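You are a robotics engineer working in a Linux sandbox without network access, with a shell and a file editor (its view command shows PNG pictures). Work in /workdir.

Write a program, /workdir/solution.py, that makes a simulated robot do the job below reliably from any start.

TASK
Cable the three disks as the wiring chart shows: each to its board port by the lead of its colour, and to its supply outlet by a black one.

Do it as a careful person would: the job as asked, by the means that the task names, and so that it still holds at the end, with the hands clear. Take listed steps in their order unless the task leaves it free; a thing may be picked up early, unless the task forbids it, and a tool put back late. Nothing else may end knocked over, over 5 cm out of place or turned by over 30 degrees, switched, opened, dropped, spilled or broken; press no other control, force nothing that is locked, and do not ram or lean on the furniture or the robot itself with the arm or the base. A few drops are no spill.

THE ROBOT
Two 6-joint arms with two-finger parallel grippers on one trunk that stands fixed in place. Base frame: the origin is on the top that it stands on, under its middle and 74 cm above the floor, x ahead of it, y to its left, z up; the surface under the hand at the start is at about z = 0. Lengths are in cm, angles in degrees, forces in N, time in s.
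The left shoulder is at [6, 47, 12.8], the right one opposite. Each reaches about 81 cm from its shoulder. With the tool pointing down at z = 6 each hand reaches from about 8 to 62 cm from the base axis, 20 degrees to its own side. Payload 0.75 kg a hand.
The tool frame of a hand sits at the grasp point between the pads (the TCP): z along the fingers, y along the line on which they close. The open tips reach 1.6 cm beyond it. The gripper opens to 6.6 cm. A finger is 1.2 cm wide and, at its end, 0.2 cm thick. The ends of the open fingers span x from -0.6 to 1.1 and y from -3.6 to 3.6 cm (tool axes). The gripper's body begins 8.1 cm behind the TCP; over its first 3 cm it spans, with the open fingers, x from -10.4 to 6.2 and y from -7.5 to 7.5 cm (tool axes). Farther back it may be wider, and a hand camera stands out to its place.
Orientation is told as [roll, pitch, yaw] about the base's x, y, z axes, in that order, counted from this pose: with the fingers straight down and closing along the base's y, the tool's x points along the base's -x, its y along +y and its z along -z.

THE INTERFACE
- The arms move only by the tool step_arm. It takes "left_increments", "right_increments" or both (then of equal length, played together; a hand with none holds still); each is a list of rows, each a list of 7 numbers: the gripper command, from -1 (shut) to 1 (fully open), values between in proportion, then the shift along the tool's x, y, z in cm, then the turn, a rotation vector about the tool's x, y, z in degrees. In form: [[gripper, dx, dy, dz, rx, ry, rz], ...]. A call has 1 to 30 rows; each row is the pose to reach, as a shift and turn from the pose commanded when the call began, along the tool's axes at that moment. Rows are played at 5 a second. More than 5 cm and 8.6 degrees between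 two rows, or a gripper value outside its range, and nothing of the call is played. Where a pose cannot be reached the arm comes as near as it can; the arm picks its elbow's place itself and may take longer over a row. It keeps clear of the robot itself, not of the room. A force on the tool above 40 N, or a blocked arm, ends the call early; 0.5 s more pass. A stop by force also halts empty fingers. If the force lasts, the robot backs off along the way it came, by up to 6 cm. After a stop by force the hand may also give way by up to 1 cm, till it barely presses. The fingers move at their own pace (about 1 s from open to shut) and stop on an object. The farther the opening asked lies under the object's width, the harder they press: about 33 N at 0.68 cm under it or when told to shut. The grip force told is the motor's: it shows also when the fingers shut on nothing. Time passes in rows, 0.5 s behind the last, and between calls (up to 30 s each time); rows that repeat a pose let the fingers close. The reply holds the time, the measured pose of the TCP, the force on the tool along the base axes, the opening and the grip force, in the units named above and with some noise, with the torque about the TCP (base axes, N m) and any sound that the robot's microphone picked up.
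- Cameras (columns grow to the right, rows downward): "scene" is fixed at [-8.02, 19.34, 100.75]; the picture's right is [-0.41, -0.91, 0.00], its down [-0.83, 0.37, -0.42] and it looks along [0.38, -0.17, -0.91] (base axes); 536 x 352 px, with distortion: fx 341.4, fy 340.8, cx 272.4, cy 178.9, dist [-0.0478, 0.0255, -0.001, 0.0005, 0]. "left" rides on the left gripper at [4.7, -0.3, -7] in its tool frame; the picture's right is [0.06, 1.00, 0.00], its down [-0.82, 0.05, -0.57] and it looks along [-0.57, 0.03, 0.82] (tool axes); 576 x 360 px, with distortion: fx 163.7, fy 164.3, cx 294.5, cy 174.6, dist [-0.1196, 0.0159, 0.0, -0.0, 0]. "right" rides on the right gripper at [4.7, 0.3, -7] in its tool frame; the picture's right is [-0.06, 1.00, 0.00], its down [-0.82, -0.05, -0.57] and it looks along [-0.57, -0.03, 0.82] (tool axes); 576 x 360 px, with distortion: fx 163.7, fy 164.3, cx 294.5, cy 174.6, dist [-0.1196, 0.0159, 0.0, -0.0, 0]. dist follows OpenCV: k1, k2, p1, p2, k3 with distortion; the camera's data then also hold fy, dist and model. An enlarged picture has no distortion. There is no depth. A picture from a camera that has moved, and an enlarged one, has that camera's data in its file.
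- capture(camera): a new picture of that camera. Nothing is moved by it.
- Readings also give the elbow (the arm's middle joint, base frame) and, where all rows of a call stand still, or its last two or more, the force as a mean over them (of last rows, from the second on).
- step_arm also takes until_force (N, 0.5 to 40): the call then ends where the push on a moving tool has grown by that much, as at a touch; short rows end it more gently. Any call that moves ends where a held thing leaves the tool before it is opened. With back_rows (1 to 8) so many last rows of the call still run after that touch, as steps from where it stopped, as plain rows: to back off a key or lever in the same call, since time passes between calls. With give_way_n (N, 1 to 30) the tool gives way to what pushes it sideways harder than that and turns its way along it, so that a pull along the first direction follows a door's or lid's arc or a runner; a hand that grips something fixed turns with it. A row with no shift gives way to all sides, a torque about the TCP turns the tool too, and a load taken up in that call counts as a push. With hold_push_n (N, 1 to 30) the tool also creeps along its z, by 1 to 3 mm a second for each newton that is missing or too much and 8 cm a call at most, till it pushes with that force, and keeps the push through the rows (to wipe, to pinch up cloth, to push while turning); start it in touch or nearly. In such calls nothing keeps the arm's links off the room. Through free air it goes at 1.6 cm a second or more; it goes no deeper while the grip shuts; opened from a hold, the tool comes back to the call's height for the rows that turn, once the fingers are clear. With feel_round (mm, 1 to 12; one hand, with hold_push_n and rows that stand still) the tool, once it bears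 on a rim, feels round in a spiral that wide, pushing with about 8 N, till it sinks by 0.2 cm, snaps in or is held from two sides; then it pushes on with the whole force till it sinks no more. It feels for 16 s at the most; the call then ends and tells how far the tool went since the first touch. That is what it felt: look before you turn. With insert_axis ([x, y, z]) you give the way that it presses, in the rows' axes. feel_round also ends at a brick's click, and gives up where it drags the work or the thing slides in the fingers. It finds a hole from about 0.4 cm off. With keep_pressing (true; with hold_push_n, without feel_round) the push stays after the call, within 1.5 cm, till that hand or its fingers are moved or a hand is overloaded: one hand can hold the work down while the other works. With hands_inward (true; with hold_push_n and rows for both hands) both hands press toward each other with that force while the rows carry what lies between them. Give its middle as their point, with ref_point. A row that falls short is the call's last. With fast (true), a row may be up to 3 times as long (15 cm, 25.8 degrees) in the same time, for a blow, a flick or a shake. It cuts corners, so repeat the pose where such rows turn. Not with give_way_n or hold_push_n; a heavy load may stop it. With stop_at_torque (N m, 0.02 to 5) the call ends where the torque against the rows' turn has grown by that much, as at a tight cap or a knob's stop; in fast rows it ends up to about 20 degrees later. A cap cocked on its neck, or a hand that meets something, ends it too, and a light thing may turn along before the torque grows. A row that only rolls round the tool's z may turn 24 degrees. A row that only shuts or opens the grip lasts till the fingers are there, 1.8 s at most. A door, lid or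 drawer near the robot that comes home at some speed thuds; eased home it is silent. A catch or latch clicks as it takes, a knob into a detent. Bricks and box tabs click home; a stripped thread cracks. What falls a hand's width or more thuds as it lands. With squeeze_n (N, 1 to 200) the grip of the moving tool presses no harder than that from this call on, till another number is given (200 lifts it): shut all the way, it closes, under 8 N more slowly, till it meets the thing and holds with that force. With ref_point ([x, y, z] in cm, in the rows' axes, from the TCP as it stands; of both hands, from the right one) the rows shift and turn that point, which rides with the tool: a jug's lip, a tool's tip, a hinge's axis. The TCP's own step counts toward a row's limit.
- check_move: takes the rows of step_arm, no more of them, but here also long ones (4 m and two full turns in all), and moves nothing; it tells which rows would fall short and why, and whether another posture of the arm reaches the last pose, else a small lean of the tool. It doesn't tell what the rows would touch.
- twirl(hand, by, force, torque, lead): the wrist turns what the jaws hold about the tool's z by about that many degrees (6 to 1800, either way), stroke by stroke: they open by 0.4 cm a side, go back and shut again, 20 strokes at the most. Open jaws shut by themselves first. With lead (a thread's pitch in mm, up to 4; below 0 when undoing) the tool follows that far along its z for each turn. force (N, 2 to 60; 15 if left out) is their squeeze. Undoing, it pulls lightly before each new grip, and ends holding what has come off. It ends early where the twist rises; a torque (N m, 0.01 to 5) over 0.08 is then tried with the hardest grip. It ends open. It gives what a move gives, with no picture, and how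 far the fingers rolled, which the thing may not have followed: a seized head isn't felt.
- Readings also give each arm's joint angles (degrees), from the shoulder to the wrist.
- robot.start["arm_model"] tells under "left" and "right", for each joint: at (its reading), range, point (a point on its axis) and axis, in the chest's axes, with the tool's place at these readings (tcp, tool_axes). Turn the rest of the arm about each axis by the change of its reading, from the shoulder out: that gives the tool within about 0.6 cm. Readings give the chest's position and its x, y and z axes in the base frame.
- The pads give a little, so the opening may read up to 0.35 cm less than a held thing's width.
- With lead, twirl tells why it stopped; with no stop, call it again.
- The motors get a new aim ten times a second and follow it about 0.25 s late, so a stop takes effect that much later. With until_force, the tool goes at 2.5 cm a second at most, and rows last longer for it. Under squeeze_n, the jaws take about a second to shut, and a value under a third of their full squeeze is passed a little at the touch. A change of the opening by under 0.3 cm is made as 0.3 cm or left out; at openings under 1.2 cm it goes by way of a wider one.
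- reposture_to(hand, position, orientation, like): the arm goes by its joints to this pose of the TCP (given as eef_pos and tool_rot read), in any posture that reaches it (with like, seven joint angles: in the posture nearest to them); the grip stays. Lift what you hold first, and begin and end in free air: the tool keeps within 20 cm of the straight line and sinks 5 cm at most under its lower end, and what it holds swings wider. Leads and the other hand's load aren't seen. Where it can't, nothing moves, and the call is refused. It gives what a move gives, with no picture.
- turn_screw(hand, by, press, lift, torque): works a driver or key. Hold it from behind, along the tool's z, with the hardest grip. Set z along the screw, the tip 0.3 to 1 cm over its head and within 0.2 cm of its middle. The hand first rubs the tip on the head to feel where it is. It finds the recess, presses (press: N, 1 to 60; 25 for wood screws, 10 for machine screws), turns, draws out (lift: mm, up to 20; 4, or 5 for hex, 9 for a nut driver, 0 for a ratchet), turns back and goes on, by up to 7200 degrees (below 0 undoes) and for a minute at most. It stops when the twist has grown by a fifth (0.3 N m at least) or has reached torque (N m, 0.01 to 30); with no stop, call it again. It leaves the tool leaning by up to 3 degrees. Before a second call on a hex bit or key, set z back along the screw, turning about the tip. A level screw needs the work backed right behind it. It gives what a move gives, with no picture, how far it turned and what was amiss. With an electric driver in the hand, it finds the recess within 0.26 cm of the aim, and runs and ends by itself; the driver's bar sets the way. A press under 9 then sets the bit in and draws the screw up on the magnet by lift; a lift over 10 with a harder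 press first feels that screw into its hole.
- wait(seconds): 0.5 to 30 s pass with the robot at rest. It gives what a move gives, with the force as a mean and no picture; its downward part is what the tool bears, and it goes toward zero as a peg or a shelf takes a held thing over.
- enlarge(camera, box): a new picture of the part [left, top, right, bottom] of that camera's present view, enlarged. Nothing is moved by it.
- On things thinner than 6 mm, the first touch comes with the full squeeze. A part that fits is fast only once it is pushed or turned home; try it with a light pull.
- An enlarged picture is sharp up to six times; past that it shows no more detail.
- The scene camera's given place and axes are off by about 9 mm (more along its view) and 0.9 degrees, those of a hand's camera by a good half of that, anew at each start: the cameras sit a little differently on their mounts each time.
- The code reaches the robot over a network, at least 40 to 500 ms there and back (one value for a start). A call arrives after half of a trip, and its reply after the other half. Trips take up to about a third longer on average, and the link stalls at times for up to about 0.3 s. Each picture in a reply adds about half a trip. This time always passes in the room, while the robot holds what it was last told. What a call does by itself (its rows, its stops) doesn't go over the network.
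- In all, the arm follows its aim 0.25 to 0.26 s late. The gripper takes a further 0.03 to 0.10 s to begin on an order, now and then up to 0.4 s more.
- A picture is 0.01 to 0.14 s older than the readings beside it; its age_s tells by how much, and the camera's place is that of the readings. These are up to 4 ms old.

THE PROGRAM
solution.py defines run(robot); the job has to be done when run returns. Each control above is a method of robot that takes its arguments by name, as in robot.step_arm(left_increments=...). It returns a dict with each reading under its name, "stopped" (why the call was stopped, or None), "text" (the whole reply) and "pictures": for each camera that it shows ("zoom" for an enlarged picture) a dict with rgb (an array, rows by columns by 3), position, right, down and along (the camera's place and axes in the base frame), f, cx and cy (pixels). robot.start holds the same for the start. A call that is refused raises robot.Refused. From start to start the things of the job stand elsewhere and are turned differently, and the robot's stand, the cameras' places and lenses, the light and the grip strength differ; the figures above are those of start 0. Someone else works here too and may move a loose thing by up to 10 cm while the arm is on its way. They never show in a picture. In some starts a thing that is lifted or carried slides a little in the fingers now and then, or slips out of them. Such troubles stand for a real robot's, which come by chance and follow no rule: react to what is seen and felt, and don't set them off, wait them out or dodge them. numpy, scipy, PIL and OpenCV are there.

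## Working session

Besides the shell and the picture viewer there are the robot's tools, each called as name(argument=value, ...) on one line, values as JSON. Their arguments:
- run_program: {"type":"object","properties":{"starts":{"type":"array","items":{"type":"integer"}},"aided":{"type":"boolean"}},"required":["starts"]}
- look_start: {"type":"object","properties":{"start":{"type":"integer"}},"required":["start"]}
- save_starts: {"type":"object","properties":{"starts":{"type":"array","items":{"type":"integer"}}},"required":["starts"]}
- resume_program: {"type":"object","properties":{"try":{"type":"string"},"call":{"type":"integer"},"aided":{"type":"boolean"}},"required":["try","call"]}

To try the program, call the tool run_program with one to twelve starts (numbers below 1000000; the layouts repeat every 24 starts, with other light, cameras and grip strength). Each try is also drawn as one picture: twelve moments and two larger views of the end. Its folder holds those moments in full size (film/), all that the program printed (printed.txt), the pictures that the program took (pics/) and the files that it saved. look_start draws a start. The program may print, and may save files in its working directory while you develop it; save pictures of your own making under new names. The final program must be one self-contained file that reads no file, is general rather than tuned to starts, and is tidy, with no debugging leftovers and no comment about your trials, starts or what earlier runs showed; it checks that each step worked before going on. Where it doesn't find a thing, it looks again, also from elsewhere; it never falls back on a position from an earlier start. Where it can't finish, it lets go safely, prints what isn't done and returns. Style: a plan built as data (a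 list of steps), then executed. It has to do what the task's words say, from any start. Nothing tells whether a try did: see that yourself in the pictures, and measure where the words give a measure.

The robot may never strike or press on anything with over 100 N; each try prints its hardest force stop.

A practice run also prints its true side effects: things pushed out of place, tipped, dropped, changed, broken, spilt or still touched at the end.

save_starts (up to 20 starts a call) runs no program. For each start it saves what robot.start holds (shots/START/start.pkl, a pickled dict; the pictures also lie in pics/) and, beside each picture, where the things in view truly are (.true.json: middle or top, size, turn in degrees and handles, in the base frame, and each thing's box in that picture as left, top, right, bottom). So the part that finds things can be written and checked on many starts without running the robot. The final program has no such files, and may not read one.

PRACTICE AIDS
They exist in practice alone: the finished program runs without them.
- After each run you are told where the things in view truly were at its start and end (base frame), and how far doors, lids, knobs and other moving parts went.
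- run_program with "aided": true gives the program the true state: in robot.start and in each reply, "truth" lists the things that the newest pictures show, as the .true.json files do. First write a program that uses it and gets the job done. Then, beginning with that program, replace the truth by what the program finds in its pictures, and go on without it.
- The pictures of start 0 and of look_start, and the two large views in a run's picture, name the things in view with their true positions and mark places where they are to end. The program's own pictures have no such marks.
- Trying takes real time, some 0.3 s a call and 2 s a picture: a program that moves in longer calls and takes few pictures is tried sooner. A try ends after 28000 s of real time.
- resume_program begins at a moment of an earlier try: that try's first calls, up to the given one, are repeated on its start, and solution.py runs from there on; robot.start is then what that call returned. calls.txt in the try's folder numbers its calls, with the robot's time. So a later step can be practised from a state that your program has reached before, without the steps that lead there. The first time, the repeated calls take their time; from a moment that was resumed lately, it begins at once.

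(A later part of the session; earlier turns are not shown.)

```bash
cd /workdir && cat src/75_taking.py
```

```text
# ---------------------------------------------------------------- taking hold of a lead

SLANT = 50 * DEG  # between the fingers and a plug that they hold
HELD_SPREAD = (0.3, 0.2, 0.3, 3 * DEG, 4 * DEG, 2 * DEG)
CLOSE_SPREAD = (0.5, 0.5, 0.5, 5 * DEG, 3 * DEG, 4 * DEG)
HANDED_SPREAD = (0.25, 0.25, 0.25, 2 * DEG, 3 * DEG, 2 * DEG)
HALF_TURN = pose(rotation=rot_z(math.pi))
# Shifts of a lifted plug along the tray's depth, away from the tray's middle, and upward.
SWINGS = ((12, 0, 0), (-12, 0, 0), (12, 0, 0), (-12, 0, 0), (0, 0, 1), (0, 17, 2), (11, 17, 2), (-11, 17, 2), (0, 15, 2), (0, 12, 7))
PADS = np.array([0, 0, -2.1])  # where the pads bear on a plug that they hold


def gripping(slant=SLANT, depth=0.25, turned=False, back=1.95):
    """The hand's pose in the frame of a plug, with the pads on its narrow sides."""
    R = rot_y(-slant) @ rot_z(math.pi * turned)
    return pose(np.array([-depth, 0, -back]) - R[:, 2] * TIP, R)


GRIPS = {"held": gripping(), "pinched": gripping(165 * DEG, 0.0, True, 0.55)}


def squared(place):
    """The pose in the hand of a plug at this place, once the pads have centred it."""
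    return pose(apply(place, PADS) * (1, 0, 1), axes(place[:3, 2] * (1, 0, 1), (0, place[1, 1], 0))) @ pose(-PADS)


def upright(middle, azimuth):
    """The pose of a plug with its nose down, for a hand that points toward the azimuth."""
    return pose(middle, pointing(azimuth, 0)) @ inverse(MIDDLE)


def backed(hand, distance):
    return hand @ pose((0, 0, -distance))


def raised(T, height):
    return shifted(T, UP * height)


def around(place, half):
    return apply(place @ MIDDLE, cube((0, 0, 0), half))


def reach(arm, hand):
    """The joint angles for a pose of the hand that is close by."""
    path = arm.track([hand], slack=0)
    if path is None:
        raise Trouble(f"the {arm.side} arm can't reach")
    return path[-1]


def straight_to(arm, hand, start):
    """Joint angles along a straight line from the pose start to the pose hand, or None."""
    paths = (arm.track([start], angles) for angles in arm.postures(hand))
    return next((path[::-1] for path in paths if path is not None), None)


def approach(arm, hand):
    """Joint angles along which the fingers come straight on to a pose, from as far back as they can; or None."""
    paths = (straight_to(arm, hand, backed(hand, distance)) for distance in (7, 4.5))
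    return next((path for path in paths if path is not None), None)


def ease(angles):
    """0 for postures well away from a straight elbow and a straight wrist, below 0 near them."""
    angles = np.atleast_2d(angles) / DEG
    return min(angles[:, 2].min() - 45, 0) / 8 + min(np.abs(angles[:, 4]).min() - 20, 0) / 10


def check_grip(arm, kind, state):
    """Feel that the fingers have shut on a plug's narrow sides."""
    if not (kind.nose_width if state == "pinched" else kind.width) - 0.33 < arm.width < kind.width + 0.1:
        raise Trouble(f"the {arm.side} hand has no good hold of the plug")


def check_hold(body, end):
    """See that the plug is in the fingers, and where."""
    arm = end.arm
    check_grip(arm, end.kind, end.state)
    picture = body.look(arm, around(end.plug, (0.6, 2.2, 2.3)))
    place, share = refit_plug(picture, end.colour, end.kind, end.plug, HELD_SPREAD, 0.9)
    note("hold", arm.width, share, difference(end.plug, place) / U6)
    if share < 0.4:
        raise Trouble(f"the plug isn't where the {arm.side} hand should have it")
    end.become(end.state, arm, inverse(arm.hand) @ place)


def at_rest(body, arm, end, place, spread, error):
    """The pose of a plug within error of place, once two sightings agree; else the mean of several."""
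    seen = [place]
    while len(seen) < 7:
        picture = body.look(arm, around(seen[-1], (0.6, 1.8 + error, 1.8 + error)))
        place, share = refit_plug(picture, end.colour, end.looks, seen[-1], spread, error)
        note("close in", share, difference(seen[-1], place) / U6)
        if share < 0.4:
            raise Trouble("the plug isn't where it was")
        if np.linalg.norm(middle_of(place) - middle_of(seen[-1])) < 0.25:
            return place
        seen.append(place)
        error = max(error, 1.2)
        body.wait(0.7)
    return shifted(place, np.mean([middle_of(T) for T in seen[1:]], 0) - middle_of(place))


def close_in(body, arm, end, place, grip, spread):
    """Bring the open fingers to a plug, looking again on the way, and shut them. Returns its pose."""
    path = approach(arm, place @ grip)
    if path is None:
        raise Trouble(f"the {arm.side} arm can't reach the plug")
    body.travel({arm: path[0]})
    for distance, error in ((2.0, 1.5), (0.0, 0.9)):
        place = at_rest(body, arm, end, place, spread, error)
        body.nudge(arm, backed(place @ grip, distance))
    note("at grasp", difference(place @ grip, arm.hand) / U6)
    body.grip(arm, 0)
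    return place


def withdraw(body, arm, opening, back=6, up=3):
    """Open the fingers and draw the hand back and then up, as far as that goes."""
    body.grip(arm, opening)
    arm.load, hand = np.zeros(3), arm.hand_at(arm.aim)
    ways = [[backed(hand, far * back), raised(backed(hand, far * back), high * up)]
            for far in (1, 0.7, 0.4, 0.2) for high in (1, 0.6, 0.3, 0)]
    body.glide(arm, *next((way for way in ways if arm.track(way, slack=0.3) is not None), ways[0]), speed=2.0)


def carry(body, arm, choices):
    """Move a hand on straight lines through the first of these lists of poses that is in reach and free."""
    for hands in choices:
        path = arm.track(hands, slack=0.5)
        if path is not None and len(path) > 3:
            clear = body.room.clearance({arm: path}, True)[3:]
            if (clear > min(clear[0] - 0.3, 1.5)).all():
                body.glide(arm, *hands)
                return True
    return False


def lift(body, end):
    """Raise a plug till the other end just leaves the table, and swing it there, so that a lead
    that lies across this one slides off. Then raise it some more."""
    arm, tray = end.arm, body.room.tray
    plug = arm.hand_at(arm.aim) @ end.place
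    inward = unit((arm.chain.shoulder - plug[:3, 3]) * (1, 1, 0))
    rises = ([raised(plug, 4), pose(plug[:3, 3] + part * (inward * shift + UP * (CABLE + 1.6 + 4.5 * math.sin(tilt * DEG))),
                                   plug[:3, :3] @ rot_y(part * tilt * DEG))]
             for part, shift, tilt in itertools.product((1, 0.75, 0.5, 0.3, 0.16), (0, 8, -8, 16), (50, 25, 0)))
    if not carry(body, arm, ([T @ inverse(end.place) for T in rise] for rise in rises)):
        raise Trouble(f"the {arm.side} arm can't lift the lead")
    top, side = arm.hand_at(arm.aim), np.sign(apply(inverse(tray), plug[:3, 3])[1])
    for x, y, z in SWINGS:
        carry(body, arm, ([shifted(top, tray[:3, :3] @ (part * x, part * side * y, z))] for part in (1, 0.7, 0.4, 0)))


def pick(body, lead, end, arm, plug, grip, state):
    """Pick a plug off the table, and lift it till the other one hangs."""
    rest(body, body.other(arm))
    arm.opening = end.kind.width + 1.4
    place = close_in(body, arm, end, plug.place, grip, LYING_SPREAD)
    end.become(state, arm, squared(inverse(arm.hand) @ place))
    lead.other(end).become("hanging")
    check_hold(body, end)
    lift(body, end)


def dangling(body, end):
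    """Joint angles, best first, in which a hand points down over the table, high enough for its lead to hang."""
    room, arm, found = body.room, end.arm, []
    for x, y, turn in itertools.product((-17, -21, -25), (6, 12, 18, 24), (0, -30, 30)):
        point = np.array([apply(room.tray, (x, 0, 0))[0], -arm.chain.sign * y, CABLE + 8])
        for angles in arm.postures(pose(point, pointing(turn * DEG - outward(arm), 8 * DEG)))[:1]:
            margin = min(room.distances(point * (1, 1, 0.2), True) - 6, point[0] - TABLE_EDGE - 10, 2)
            found.append((margin + ease(angles) - np.abs(angles - arm.aim).sum() / 2, angles))
    return room.best_first(found)[:5]


def holding_up(end, point, azimuth):
    """Joint angles in which a hand holds its plug nose up, so that the other one hangs at a point and faces the azimuth."""
    for tilt in np.array([30, 5, -20, 50, -45]) * DEG:
        top = pose(point + UP * (CABLE + 1.1 + 4.5 * math.cos(tilt)) - heading(azimuth) * 8.8 * math.sin(tilt),
                   pointing(azimuth, tilt - math.pi))
        for way in (top, top @ HALF_TURN):
            for angles in end.arm.postures(way @ inverse(end.place)):
                if end.unwound({end.arm: angles[None]}, point)[0] > 0:
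                    return angles
    return None


def meeting_places(body, end):
    """Joint angles, best first, in which a hand lets the other end of its lead hang before the other
    hand, each with the pose that this plug should then have."""
    room, holder, taker, found = body.room, end.arm, body.other(end.arm), []
    for x, y, z, turn in itertools.product((-17, -21, -25), (0, 6, 12, 18, -8), (11, 17), (0, -20, 20, -40, 40)):
        point = np.array([apply(room.tray, (x, 0, 0))[0], holder.chain.sign * y, z])
        azimuth = outward(holder) + turn * DEG
        holds = holding_up(end, point, azimuth)
        takes = [taker.postures(upright(point, azimuth + k * DEG) @ GRIPS["held"]) for k in (-25, 0, 25)]
        if holds is not None and all(takes):
            takes = np.array([postures[0] for postures in takes])
            margin = min(room.clearance({taker: takes}, True).min(), room.distances(point) - 4,
                         room.apart({holder: holds, taker: takes}).min() - 3)
            backdrop = room.backdrop(point + UP - heading(azimuth) * 0.6, point) if end.colour == "black" else 9
            merit = ease(takes) + ease(holds) + min(margin, 4) + min(backdrop, 9) / 3
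            found.append((merit - abs(turn) / 40 - abs(y - 6) / 30 - z / 15, (holds, upright(point, azimuth))))
    return room.best_first(found)


def dangle(body, lead, end, choices):
    """Take the hand with this end to one of choices, pairs of its joint angles and of the pose that the other end gets."""
    reached = body.travel(*({end.arm: angles} for angles, _ in choices[:5]))[end.arm]
    lead.other(end).become("hanging", None, next(place for angles, place in choices if angles is reached))
    note("meeting", middle_of(lead.other(end).place), yaw_of(lead.other(end).place) / DEG, reached / DEG)
    body.wait(2)


def hang(body, lead, end):
    """Hold one end up so that the other hangs still before the other hand."""
    rest(body, body.other(end.arm))
    if end.plug[2, 2] < -0.5:
        body.travel(*({end.arm: angles} for angles in dangling(body, end)))
    dangle(body, lead, end, meeting_places(body, end))


def find_hanging(body, end, arm):
    """Find a plug that hangs, from views with plain table behind it."""
    room, middle, azimuth = body.room, middle_of(end.place), yaw_of(end.place) + math.pi
    views, pictures, best = [], [], (0.0, None)
    for turn, pitch in itertools.product(range(-80, 81, 20), (0, 12, 25, 38, 50)):
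        hand = arm.watching(middle, azimuth + turn * DEG, pitch * DEG, 23)
        angles, eye = body.free_posture(arm, [hand], 0.0), (hand @ arm.mount)[:3, 3]
        if angles is not None:
            backdrop = room.backdrop(eye, middle) if end.colour == "black" else 9
            views.append((min(backdrop, 9) - abs(turn) / 20 - abs(pitch - 36) / 15, (angles, unit(eye - middle))))
    for angles, direction in room.best_first(views):
        if len(pictures) == 5 or best[0] > 0.4:
            break
        if all(direction @ unit(picture.camera[:3, 3] - middle) < math.cos(24 * DEG) for picture in pictures):
            body.travel({arm: angles})
            pictures.append(body.look(arm, cube(middle, 4.5)))
            for earlier in pictures[-3:-1]:
                found = hanging_plug([earlier, pictures[-1]], end.colour, end.kind, end.place, 6.0)
                note("hanging", found[0], middle_of(found[1]) - middle, found[1][:3, 2], wrap(yaw_of(found[1]) - azimuth, math.pi) / DEG)
                best = max(best, found, key=lambda fit: fit[0])
    if best[0] < 0.3:
        raise Trouble("the hanging plug is nowhere to be seen")
    return best[1]


def access(body, arm, place):
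    """How well a hand gets at a plug that hangs: above 0 where it does."""
    path = approach(arm, place @ GRIPS["held"])
    return -9 if path is None else min(body.room.clearance({arm: path}).min() - 1.5, ease(path) + 1.6)


def find_in_reach(body, lead, end, arm):
    """Hang a plug before a hand and find it; if it faces an awkward way, turn it."""
    upper = lead.other(end)
    hang(body, lead, upper)
    for _ in range(3):
        place, found = find_hanging(body, end, arm), []
        if access(body, arm, place) > 0:
            return place
        rest(body, arm)
        for turn, point in itertools.product(range(-75, 76, 15), grid(middle_of(end.place) + UP, (0, 5, 3), 5)):
            about = pose(point, rot_z(turn * DEG)) @ pose(-middle_of(place))
            for angles in upper.arm.postures(about @ upper.arm.hand_at(upper.arm.aim))[:1]:
                merit = 3 * access(body, arm, about @ place) + ease(angles) - np.abs(angles - upper.arm.aim).sum() / 3
                found.append((merit, (angles, about @ place)))
        dangle(body, lead, upper, body.room.best_first(found))
    raise Trouble(f"the {arm.side} arm can't get at the hanging plug")


def turn_over(body, lead, end, arm):
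    """Turn a plug from nose up to nose down, pointing at the other hand so that no cable winds round the fingers."""
    target, found = lead.other(end).anchor({})[0], []
    for pitch, turn, distance in itertools.product((50, 65, 35), (0, -20, 20, -40, 40), (12, 10)):
        hand = backed(pose(target, pointing(turn * DEG - outward(arm), pitch * DEG)), distance)
        for before in arm.postures(hand @ HALF_TURN)[:1]:
            for after in arm.postures(hand, before):
                margin = body.room.margins({arm: np.linspace(before, after, 9)}).min()
                found.append((min(margin, 1) - abs(turn) / 60 - np.abs(after).sum() / 9, (before, after)))
    if not found:
        raise Trouble(f"the {arm.side} arm can't turn its plug over")
    for angles in body.room.best_first(found)[0]:
        body.travel({arm: angles})


def take(body, lead, end, arm):
    """Take a plug that hangs from the other hand by the whole lead."""
    place = find_in_reach(body, lead, end, arm)
    arm.opening = end.kind.width + 2.6
    place = close_in(body, arm, end, place, GRIPS["held"], CLOSE_SPREAD)
    end.become("held", arm, squared(inverse(arm.hand) @ place))
    check_hold(body, end)


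def handing_postures(body, lead, end, arm, grip):
    """Joint angles, best first, in which a hand offers its plug to the other one."""
    room, giver, other, found = body.room, end.arm, lead.other(end), []
    if other.state == "seated":
        places = itertools.product((-2, -6, -10), other.socket[1, 3] + np.arange(-12, 13, 6), (17, 22, 27))
    else:
        places = itertools.product((-17, -22), np.arange(-12, 13, 6) - room.tray[1, 3], (34, 39))
    for place, turn, tilt in itertools.product(places, range(-75, 76, 25), (-15, 10, 35, 60, 85)):
        azimuth = turn * DEG + outward(giver if end.state == "pinched" else arm)
        plug = pose(apply(room.tray, place), lying(azimuth) @ rot_y(tilt * DEG))
        gives, takes = giver.postures(plug @ inverse(end.place)), arm.postures(plug @ grip)
        if gives and takes and all(each.track([backed(each.hand_at(angles), 5)], angles) is not None
                                   for each, angles in ((giver, gives[0]), (arm, takes[0]))):
            goals = {giver: gives[0], arm: takes[0]}
            margin = min(room.clearance(goals)[0] - 2.5, room.clearance(goals, True)[0], lead.slack({giver: gives[0][None]})[0])
            backdrop = room.backdrop((plug @ grip @ arm.mount)[:3, 3], middle_of(plug))
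            merit = ease(gives[0]) + ease(takes[0]) + 2 * min(margin, 2) + min(backdrop, 6) / 3
            found.append((merit - np.abs(gives[0] - giver.aim).sum() / 6, gives[0]))
    return room.best_first(found)


def hand_over(body, lead, end, arm, state):
    """Take a plug out of the other hand's fingers, which then let go."""
    giver = end.arm
    rest(body, arm)
    body.travel(*({giver: angles} for angles in handing_postures(body, lead, end, arm, GRIPS[state])[:5]))
    check_hold(body, end)
    note("handing", middle_of(end.plug), end.plug[:3, 2], giver.aim / DEG)
    arm.opening = end.kind.width + 1.6
    place = close_in(body, arm, end, end.plug, GRIPS[state], HANDED_SPREAD)
    note("against giver", difference(end.plug, place) / U6, arm.width)
    check_grip(arm, end.kind, state)
    end.become(state, arm, squared(inverse(arm.hand) @ place))
    withdraw(body, giver, end.kind.width + 1.6)
    check_hold(body, end)
    rest(body, giver)


def let_go(body, lead, end, arm):
    """Let go of one end, so that it hangs from the other hand or from the other end's socket."""
    keeper, room, found = lead.other(end), body.room, []
    if keeper.arm:
        for (angles, place), height in itertools.product(meeting_places(body, keeper)[:12], (6, 10, 14)):
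            for posture in arm.postures(raised(place, height) @ GRIPS["held"])[:1]:
                margin = room.margins({keeper.arm: angles[None], arm: posture[None]}).min()
                found.append((min(margin, 1) - height / 10 + ease(posture) + ease(angles), {keeper.arm: angles, arm: posture}))
        body.travel(*room.best_first(found)[:4])
    end.become("hanging" if keeper.arm else "loose")
    withdraw(body, arm, OPEN if keeper.arm else end.kind.width + 1.5)
    rest(body, arm)
```

```bash
cd /workdir && cat src/80_plugging.py src/90_plan.py src/95_job.py; cat xlib.py
```

```text
# ---------------------------------------------------------------- plugging in

FORCES = (4, 13, 21, 28, 34, 40)  # newtons
SPOTS = ((0, 0), (-0.1, 0), (0.1, 0), (-0.2, 0), (0.2, 0), (0, 0.08), (0, -0.08), (-0.12, 0.06), (-0.12, -0.06))
PLAY = np.array([0.35, 0.7, 0.4, 0.5, 0.6, 0.4]) * DEG  # a joint that has turned so far has taken up its friction
RIM = 0.56  # a plug on a socket's rim stands out by about this much


def way_in(room, arm, end, place):
    """Joint angles from above a socket down to where a plug at this place in the hand is home, or None."""
    hand = room.tray @ end.socket @ inverse(place)
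    paths = (straight_to(arm, hand, raised(hand, height)) for height in (13, 9, 5.7))
    path = next((path for path in paths if path is not None), None)
    return path if path is not None and room.clearance({arm: path[-1]}, opening=3.0)[0] > 0.1 else None


def well_held(end):
    """Whether a plug sits in the fingers so that it can be pushed home."""
    tip = apply(inverse(end.place), (0, 0, TIP))
    return abs(tip[0]) < 0.75 and -LENGTH < tip[2] < -NOSE - 0.5 and 30 * DEG < end.slant < 72 * DEG


def waiting_postures(room, lead, end, arm, path):
    """Joint angles, best first, in which a hand keeps its end of a lead close by while the other
    arm goes along path, so that the cable stays off that arm's fingers."""
    waiter, anchor, found = end.arm, lead.other(end).anchor({arm: path[-1]})[0], []
    for x, y, z, turn in itertools.product((2, -2, -6, -10), (10, 13, 16), (2, 7, 12), (0, 35, 70)):
        point = anchor + room.tray[:3, :3] @ (x, -waiter.chain.sign * y, z)
        R = pointing(waiter.chain.sign * (90 - turn) * DEG, (80 if end.state == "pinched" else 50) * DEG)
        for angles in waiter.postures(pose(point - R @ apply(end.place, (0, 0, -LENGTH - STUB)), R))[:1]:
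            paths = {arm: path[[0, -1]], waiter: np.array([angles] * 2)}
            margin = min(room.apart(paths).min() - 2.5, room.clearance({waiter: angles})[0] - 2, lead.slack(paths).min())
            if margin > -1:
                loose = min(room.clearance({waiter: angles}, True)[0], 1) + min(passing(arm, paths[arm], lead.cable(paths)[:, 4:-4]).min(), 3)
                merit = 2 * min(margin, 1.5) + loose / 1.5 + ease(angles)
                found.append((merit - np.abs(angles - waiter.aim).sum() / 3, angles))
    return room.best_first(found)


def sight_socket(body, arm, end, plug):
    """The pose that a plug would have when home, as the hand's camera tells it."""
    tray = body.room.tray
    picture = body.look(arm, apply(tray @ end.socket, cube((-3, 0, 0), (3, 9, 4))))
    picture.cover(around(plug, (0.6, end.kind.width / 2 + 0.1, 1.6)))
    seen, share = fit_shape(TRAY, [(picture, picture.camera)], tray, np.array([0.3] * 3 + [0.6 * DEG] * 3),
                            (9, 7, 5, 4, 3, 2, 2))
    picture.e.update(tray=seen)
    note("socket", share, difference(tray @ end.socket, seen @ end.socket) / U6)
    if share < 0.35:
        raise Trouble(f"{end.name} can't be seen")
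    return seen @ end.socket


def line_up(body, arm, end):
    """Look at a plug just over its socket, and at that. Returns the pose that it will have when home."""
    body.nudge(arm, raised(body.room.tray @ end.socket, RIM + 1.3) @ inverse(end.place))
    check_hold(body, end)
    if not well_held(end):
        raise Trouble("the plug has slid in the fingers")
    return sight_socket(body, arm, end, end.plug)


def set_down(body, arm, end, socket):
    """Lower a plug's nose onto a socket.

    The joints come from the same side each time, so the hand misses alike, which is made up for."""
    def angles_for(plug):
        return reach(arm, inverse(arm.miss) @ plug @ inverse(end.place))

    over = raised(socket, RIM + 0.55)
    side = np.where(angles_for(over) - angles_for(socket) > -0.02 * DEG, PLAY, -PLAY)
    for _ in range(4):
        high, hand = angles_for(over), arm.hand_at(arm.aim)
        start = reach(arm, raised(hand, max(arm.hand_at(high)[2, 3] - hand[2, 3], 0)))
        body.play({arm: [start] + [high + side * k for k in (1, 1, 0.6, 0.25, 0)]}, hold=1)
        arm.miss = arm.hand @ inverse(arm.hand_at(arm.aim))
        note("err", difference(over, end.plug) / U6)
        if np.linalg.norm(difference(over, end.plug)[:2]) < 0.04:
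            break
    body.play({arm: np.linspace(arm.aim, angles_for(raised(socket, RIM - 0.25)), 4)[1:]})


def press(body, arm, end, force):
    """Push a plug down with a force, the hand keeping its place."""
    body.play({arm: [arm.aim]}, 3, arm.strain_for(end.place[:3, 3], -UP * force))


def push(body, arm, end, socket):
    """Push a plug harder and harder. Tells whether it has snapped home."""
    snaps = body.heard["snap"]
    set_down(body, arm, end, socket)
    for force in FORCES:
        stopped = not attempt(press, body, arm, end, force)
        note("push", force, difference(socket, end.plug) / U6, arm.force)
        if stopped or body.heard["snap"] > snaps:
            break
    return body.heard["snap"] > snaps


def draw_out(body, arm, end, socket):
    """Pull a plug up, harder and harder, till it is clear of its socket."""
    out = -difference(socket, end.plug)[2]
    body.glide(arm, raised(arm.hand_at(arm.aim), max(RIM + 0.6 - out, 0.5)), speed=0.6)
    for force in (8, 16, 24, 31):
        note("pull", force, difference(socket, end.plug) / U6, arm.force)
        if -difference(socket, end.plug)[2] > RIM + 0.15:
            return
        press(body, arm, end, -force)
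    if -difference(socket, end.plug)[2] < RIM + 0.15:
        raise Trouble(f"the plug doesn't come out of {end.name}")


def standing_out(body, arm, end, socket):
    """By how much a plug stands out of its socket, as the hand's camera sees it; infinite if it doesn't show there."""
    picture, kind = body.look(arm, around(socket, (0.6, 3.2, 3.2))), end.kind.sunk()
    place, share = refit_plug(picture, end.colour, kind, end.plug, HELD_SPREAD, 0.6)
    picture.cover(around(place, (0.6, kind.width / 2 + 0.1, 1.5)))
    tray, seen = fit_shape(TRAY, [(picture, picture.camera)], socket @ inverse(end.socket),
                           np.array([0.1] * 3 + [0.1 * DEG] * 3), (9, 7, 5, 3, 2))
    eye, shoulder = apply(inverse(tray @ end.socket), [picture.camera[:3, 3], apply(place, (kind.thickness / 2, 0, -NOSE))])
    shoulder += (eye - shoulder) * (kind.thickness / 2 - shoulder[0]) / (eye - shoulder)[0]
    picture.e.update(tray=tray, socket=end.socket, given=socket)
    note("stands out", share, seen, shoulder + (0, 0, NOSE), difference(end.plug, place) / U6, difference(socket, tray @ end.socket)[:3])
    return -shoulder[2] - NOSE if share > 0.4 and abs(shoulder[1]) < 0.2 else math.inf


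def insert(body, arm, end):
    """Try spot after spot on a socket till the plug snaps home. Returns its pose then."""
    for spot in SPOTS:
        socket = line_up(body, arm, end)
        note("spot", spot)
        if push(body, arm, end, socket @ pose((*spot, 0))):
            press(body, arm, end, 1)
            return socket
        draw_out(body, arm, end, socket)
    raise Trouble(f"the plug doesn't go into {end.name}")


def plug_in(body, lead, end, arm):
    """Put a plug into its socket and let go; the other hand follows if it has the other end."""
    room, other = body.room, lead.other(end)
    path = way_in(room, arm, end, end.place)
    if path is None:
        end.state = "lifted"
        raise Trouble(f"the {arm.side} arm can't reach {end.name}")
    if other.arm:
        for each in lead.ends:
            if each.state == "held" and each.plug[2, 2] > 0.3:
                turn_over(body, lead, each, each.arm)
        path = way_in(room, arm, end, end.place)
        body.travel(*({arm: path[0], other.arm: angles} for angles in waiting_postures(room, lead, other, arm, path)[:5]))
    else:
        body.travel({arm: path[0]})
    end.become("seated", None, insert(body, arm, end))
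    withdraw(body, arm, end.kind.width + 0.6, *((4, 11) if end is lead.ends[0] else (8, 3)))
    room.wiring += lead.arch() * lead.fitted
    rest(body, arm)


def unplug(body, lead, end, arm):
    """Pull a plug out of its socket again, so that the other end hangs from it."""
    rest(body, body.other(arm))
    arm.opening = end.kind.width + 1.0
    place = close_in(body, arm, end, end.place, GRIPS["held"], HANDED_SPREAD)
    check_grip(arm, end.kind, "held")
    end.become("held", arm, inverse(arm.hand) @ place)
    if lead.other(end).state == "loose":
        lead.other(end).become("hanging")
    draw_out(body, arm, end, place)
    body.glide(arm, raised(arm.hand_at(arm.aim), 10))
    check_hold(body, end)


# ---------------------------------------------------------------- the plan

Step = collections.namedtuple("Step", "action end arm details", defaults=((),))
# Ways to grip a plug on the table: the fingers' slant, and whether the camera is turned toward the cable.
TABLE_GRIPS = ((50, False), (58, False), (68, False), (46, False), (75, False), (90, False), (90, True), (112, True), (130, True))


def ways_to_pick(body, lead):
    """The steps that pick up one of the plugs seen, each with its cost. A plug gripped askew turns on the table."""
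    room = body.room
    for plug, arm, (slant, turned), skew in itertools.product(body.plugs, body.arms, TABLE_GRIPS, (0, 16, -16)):
        ends = [end for end in lead.ends if (end.colour, end.kind) == (plug.colour, plug.kind)]
        square = gripping(slant * DEG, plug.kind.thickness / 2 - 0.07 - 0.52 * abs(math.cos(slant * DEG)), turned)
        grip = pose(PADS, rot((skew * DEG, 0, 0))) @ pose(-PADS) @ square
        path = approach(arm, plug.place @ grip) if ends else None
        if path is None or arm.track([raised(plug.place @ grip, 5)], path[-1]) is None:
            continue
        centres, radii = spheres(arm, path, plug.kind.width + 1.4)
        margin = (room.distances(centres, True) - radii).min()
        if margin > 0.5 and (centres[..., 2] - radii).min() > -0.4:
            cost = 5 + abs(slant - 50) / 40 + abs(skew) / 10 - ease(path) - min(margin, 3) / 2 - 3 * min(plug.score, 0.6)
            for end in ends:
                usable = not turned and slant < 70 and way_in(room, arm, end, inverse(square)) is not None
                yield room.random.normal(cost, 0.2 * room.doubt), Step(pick, end, arm, (plug, grip, "held" if usable else "lifted"))


def plan_lead(body, lead):
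    """The cheapest list of steps that gets both ends of a lead from where they are into their sockets."""
    paths = {(arm, end): way_in(body.room, arm, end, inverse(GRIPS["held"])) for arm in body.arms for end in lead.ends}

    def moves(states):
        """Each step that can come next, with its cost and the new states of the ends that it changes."""
        free = [arm for arm in body.arms if all(arm is not holder for _, holder in states.values())]
        if all(state == "lying" for state, _ in states.values()):
            for cost, step in ways_to_pick(body, lead):
                yield cost, step, {step.end: (step.details[2], step.arm), lead.other(step.end): ("hanging", None)}
        for end, (state, arm) in states.items():
            other = states[lead.other(end)][0]
            for taker in free:
                if state == "hanging":
                    yield 2, Step(take, end, taker), {end: ("held", taker)}
                if state == "pinched":
                    yield 2, Step(hand_over, end, taker, ("held",)), {end: ("held", taker)}
                if state == "held" or (state == "lifted" and end.arm is arm and 0 < end.slant < 85 * DEG):
                    yield 3, Step(hand_over, end, taker, ("pinched",)), {end: ("pinched", taker)}
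                if state == "seated" and other == "loose" and paths[taker, end] is not None:
                    yield (2 - 3 * ease(paths[taker, end]), Step(unplug, end, taker),
                           {end: ("held", taker), lead.other(end): ("hanging", None)})
            if arm and other in ("held", "lifted", "pinched"):
                yield 3, Step(let_go, end, arm), {end: ("hanging", None)}
            if arm and other == "seated":
                yield 12, Step(let_go, end, arm), {end: ("loose", None)}
            if state == "held" and other in ("held", "pinched", "seated") and paths[arm, end] is not None:
                cost = 1 - 3 * ease(paths[arm, end]) + 6 * (other != "seated" and end is lead.ends[1])
                yield cost, Step(plug_in, end, arm), {end: ("seated", None)}

    open_plans, visited = [(0.0, {end: (end.state, end.arm) for end in lead.ends}, [])], []
    while open_plans:
        open_plans.sort(key=lambda plan: -plan[0])
        total, states, steps = open_plans.pop()
        if all(state == "seated" for state, _ in states.values()):
            return steps
        if states not in visited:
            visited.append(states)
            open_plans += [(total + cost + 0.7 * lead.failures[step[:3]], {**states, **changes}, steps + [step])
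                           for cost, step, changes in moves(states)]
    raise Trouble("there is no way to fit it")


# ---------------------------------------------------------------- the job

TRIES = 6
# Disks and kinds of lead, in the order in which standing cables are least in the hands' way.
ORDER = ((2, "data"), (3, "data"), (3, "power"), (2, "power"), (1, "power"), (1, "data"))


def free_hand(body, arm):
    """Open a hand that has nothing to hold, and take it out of the way."""
    if arm.opening < OPEN:
        attempt(withdraw, body, arm, max(arm.opening, arm.width + 1.0))
    attempt(rest, body, arm)


def take_stock(body, lead):
    """Find out what the hands still hold after a trouble."""
    body.wait(1)
    for end in lead.ends:
        if end.arm and not any(attempt(check_hold, body, end) for _ in range(2)):
            end.become("hanging")
        elif end.state == "held" and not well_held(end):
            end.state = "lifted"
    for end in lead.ends:
        other = lead.other(end)
        if not (end.arm or end.state == "seated"):
            end.become("hanging" if other.arm else "loose" if other.state == "seated" else "lying")
    for arm in body.arms:
        if all(end.arm is not arm for end in lead.ends):
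            free_hand(body, arm)


def put_down(body, lead):
    """Lay down whatever the hands hold of a lead."""
    for end in lead.ends:
        arm = end.arm
        if arm and lead.other(end).state != "hanging":
            attempt(let_go, body, lead, end, arm)
        elif arm and attempt(body.travel, *({arm: angles} for angles in dangling(body, end))):
            attempt(body.glide, arm, raised(arm.hand_at(arm.aim), 6 - arm.hand[2, 3]))
        if end.arm:
            end.become("lying")
            free_hand(body, arm)


def fit_lead(body, key):
    """Get both ends of a lead into their sockets, planning anew after each trouble."""
    room, lead, step = body.room, body.leads[key], None
    if lead.fitted:
        return
    room.lead, room.wiring = lead, [box for other in body.leads.values() if other.fitted for box in other.arch()]
    for room.doubt in range(TRIES):
        try:
            if all(end.state == "lying" for end in lead.ends):
                scan_table(body, lead.colour, (0, 0, 35, -35)[room.doubt % 4])
            for step in plan_lead(body, lead):
                note(step.action.__name__.upper(), step.arm.side, step.end.name, len(LOG), clock()); TAG[0] = step.action.__name__
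                step.action(body, lead, step.end, step.arm, *step.details)
                snapshot(body)
            break
        except Trouble as trouble:
            print(f"{lead.name}: {trouble}")
            snapshot(body)
            if step:
                lead.failures[step[:3]] += 1
            take_stock(body, lead)
    put_down(body, lead)
    room.lead, room.doubt = None, 0


def inspect(body):
    """Look at each plug that was put in, to see that it is still home."""
    room = body.room
    ends = [end for lead in body.leads.values() for end in lead.ends if end.state == "seated"]
    TAG[0] = "inspect"
    for arm in body.arms:
        rest(body, body.other(arm))
        for end in sorted(ends, key=lambda end: end.socket[0, 3]):
            if (end.socket[1, 3] > 0) == (arm is body.left):
                for turn in (15, 40):
                    if watch(body, arm, middle_of(end.place), yaw_of(room.tray) + arm.chain.sign * turn * DEG, 52 * DEG, 22):
                        note("INSPECT", end.name, len(LOG), standing_out(body, arm, end, room.tray @ end.socket))


def survey(body):
    """Find the tray, correct the arms' models and read the chart."""
    rest(body, *body.arms)
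    locate_tray(body)
    for arm in (body.right, body.left):
        learn_arm(body, arm)
    body.leads = leads_for(body.room, study_chart(body))


def clear_hands(body):
    for arm in body.arms:
        free_hand(body, arm)


JOB = [(survey,), *((fit_lead, key) for key in ORDER), (inspect,), (clear_hands,)]


def run(robot):
    body = Body(robot)
    for action, *arguments in JOB:
        if not any(attempt(action, body, *arguments) for _ in range(3)) and not body.leads:
            print("No lead is fitted.")
            return
    for lead in body.leads.values():
        if not lead.fitted:
            print(f"Not done: {lead.name}.")


import pickle,time,os
np.set_printoptions(precision=2,suppress=True,linewidth=200)
LOG=[]; TAG=['']; NOW=[0.0]; BODY=[None]; T0=time.time()
U6=np.array([1,1,1,DEG,DEG,DEG])
def clock(): return f't={NOW[0]:.0f} real={time.time()-T0:.0f} cpu={time.process_time():.0f}'
_call=Body.call
def call(self,control,**a):
    BODY[0]=self; r=_call(self,control,**a); NOW[0]=r.get('t',NOW[0]); self.last=r; CALLS[0]+=1
    for l in r['text'].split('\n'):
        if l.startswith('heard'): (note if l=='heard: snap' else print)(l,TAG[0])
    if NOW[0]>CAP: raise Enough
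    return r
class Enough(BaseException): pass
CAP=2400
Body.call=call
_look=Body.look
def look(self,arm,*a,**k):
    p=_look(self,arm,*a,**k)
    LOG.append(dict(side=arm.side,reading=arm.reading,joints=arm.joints,width=arm.width,camera=p.camera,hand=arm.hand,t=NOW[0],
        data=dict(png=cv2.imencode('.png',np.asarray(p.rgb,np.uint8))[1],f=p.f,cx=p.centre[0],cy=p.centre[1]),covered=np.packbits(p.covered),tag=TAG[0],truth=self.last.get('truth')))
    p.e=LOG[-1]; return p
Body.look=look
LAY=[None]
def dump(body,name='log.pkl'):
    pickle.dump(dict(log=LOG,tray=body.room.tray,chart=body.room.chart,layout=LAY[0],arms={a.side:dict(offsets=a.offsets,bend=a.bend,mount=a.mount,given=a.given_mount) for a in body.arms}),open(name,'wb'))
NOTES=open('notes.txt','w'); _print=print; CALLS=[0]
def note(*a): _print(f'{NOW[0]:.0f}/{CALLS[0]}/{len(LOG)}',*[round(float(x),2) if isinstance(x,(float,np.floating)) else x for x in a],file=NOTES,flush=True)
def print(*a): note('!!',*a); _print(f'{NOW[0]:.0f}',*[str(x).replace('the ','').replace(' socket of','')[:150] for x in a])
def snapshot(body):
    lens=body.robot.start['pictures']['scene']; p=apply(inverse(camera_pose(lens)),apply(body.room.tray,(-4,0,10))); u,v=p[:2]/p[2]*lens['f']+(lens['cx'],lens['cy'])
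    u,v=np.clip(u,140,396),np.clip(v,92,260)
    r=body.robot.enlarge(camera='scene',box=[u-140,v-92,u+140,v+92]); CALLS[0]+=1
    cv2.imwrite(f'snap_{NOW[0]:04.0f}_{TAG[0]}.jpg',np.asarray(r['pictures']['zoom']['rgb'],np.uint8)[...,::-1])
    note('TRUTH',' '.join(t['name'][:3]+':'+','.join(f'{x:.0f}' if k<2 else f'{x:.1f}' for k,x in enumerate(apply(inverse(body.room.tray),t['centre']))) for t in r.get('truth') or [] if 'plug' in t['name']))
_refit=refit_plug
def refit_plug(picture,colour,kind,guess,spread,error):
    r=_refit(picture,colour,kind,guess,spread,error); picture.e.update(kind=kind.name,sunk=len(kind.outlines)==1,guess=guess,place=r[0],share=r[1],colour=colour); return r
_scan=scan_table
def scan_table(body,*a):
    TAG[0]='scan'; _scan(body,*a)
    note('SCAN',clock(),[(p.colour[:3]+p.kind.name[0],round(p.score,2),*middle_of(p.place)[:2].round().tolist()) for p in body.plugs])
    if LAY[0] is None:
        LAY[0]=(body.room.tray,body.room.chart,[]); note('TRAY',body.room.tray[:3,3],yaw_of(body.room.tray)/DEG)
    LAY[0][2].extend((p.score,p.colour,p.kind.name,p.place) for p in body.plugs)
_run=run
def run(robot):
    try: _run(robot)
    except Enough: print('ENOUGH')
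    finally: print('END',clock(),dict(BODY[0].heard)); dump(BODY[0])
```

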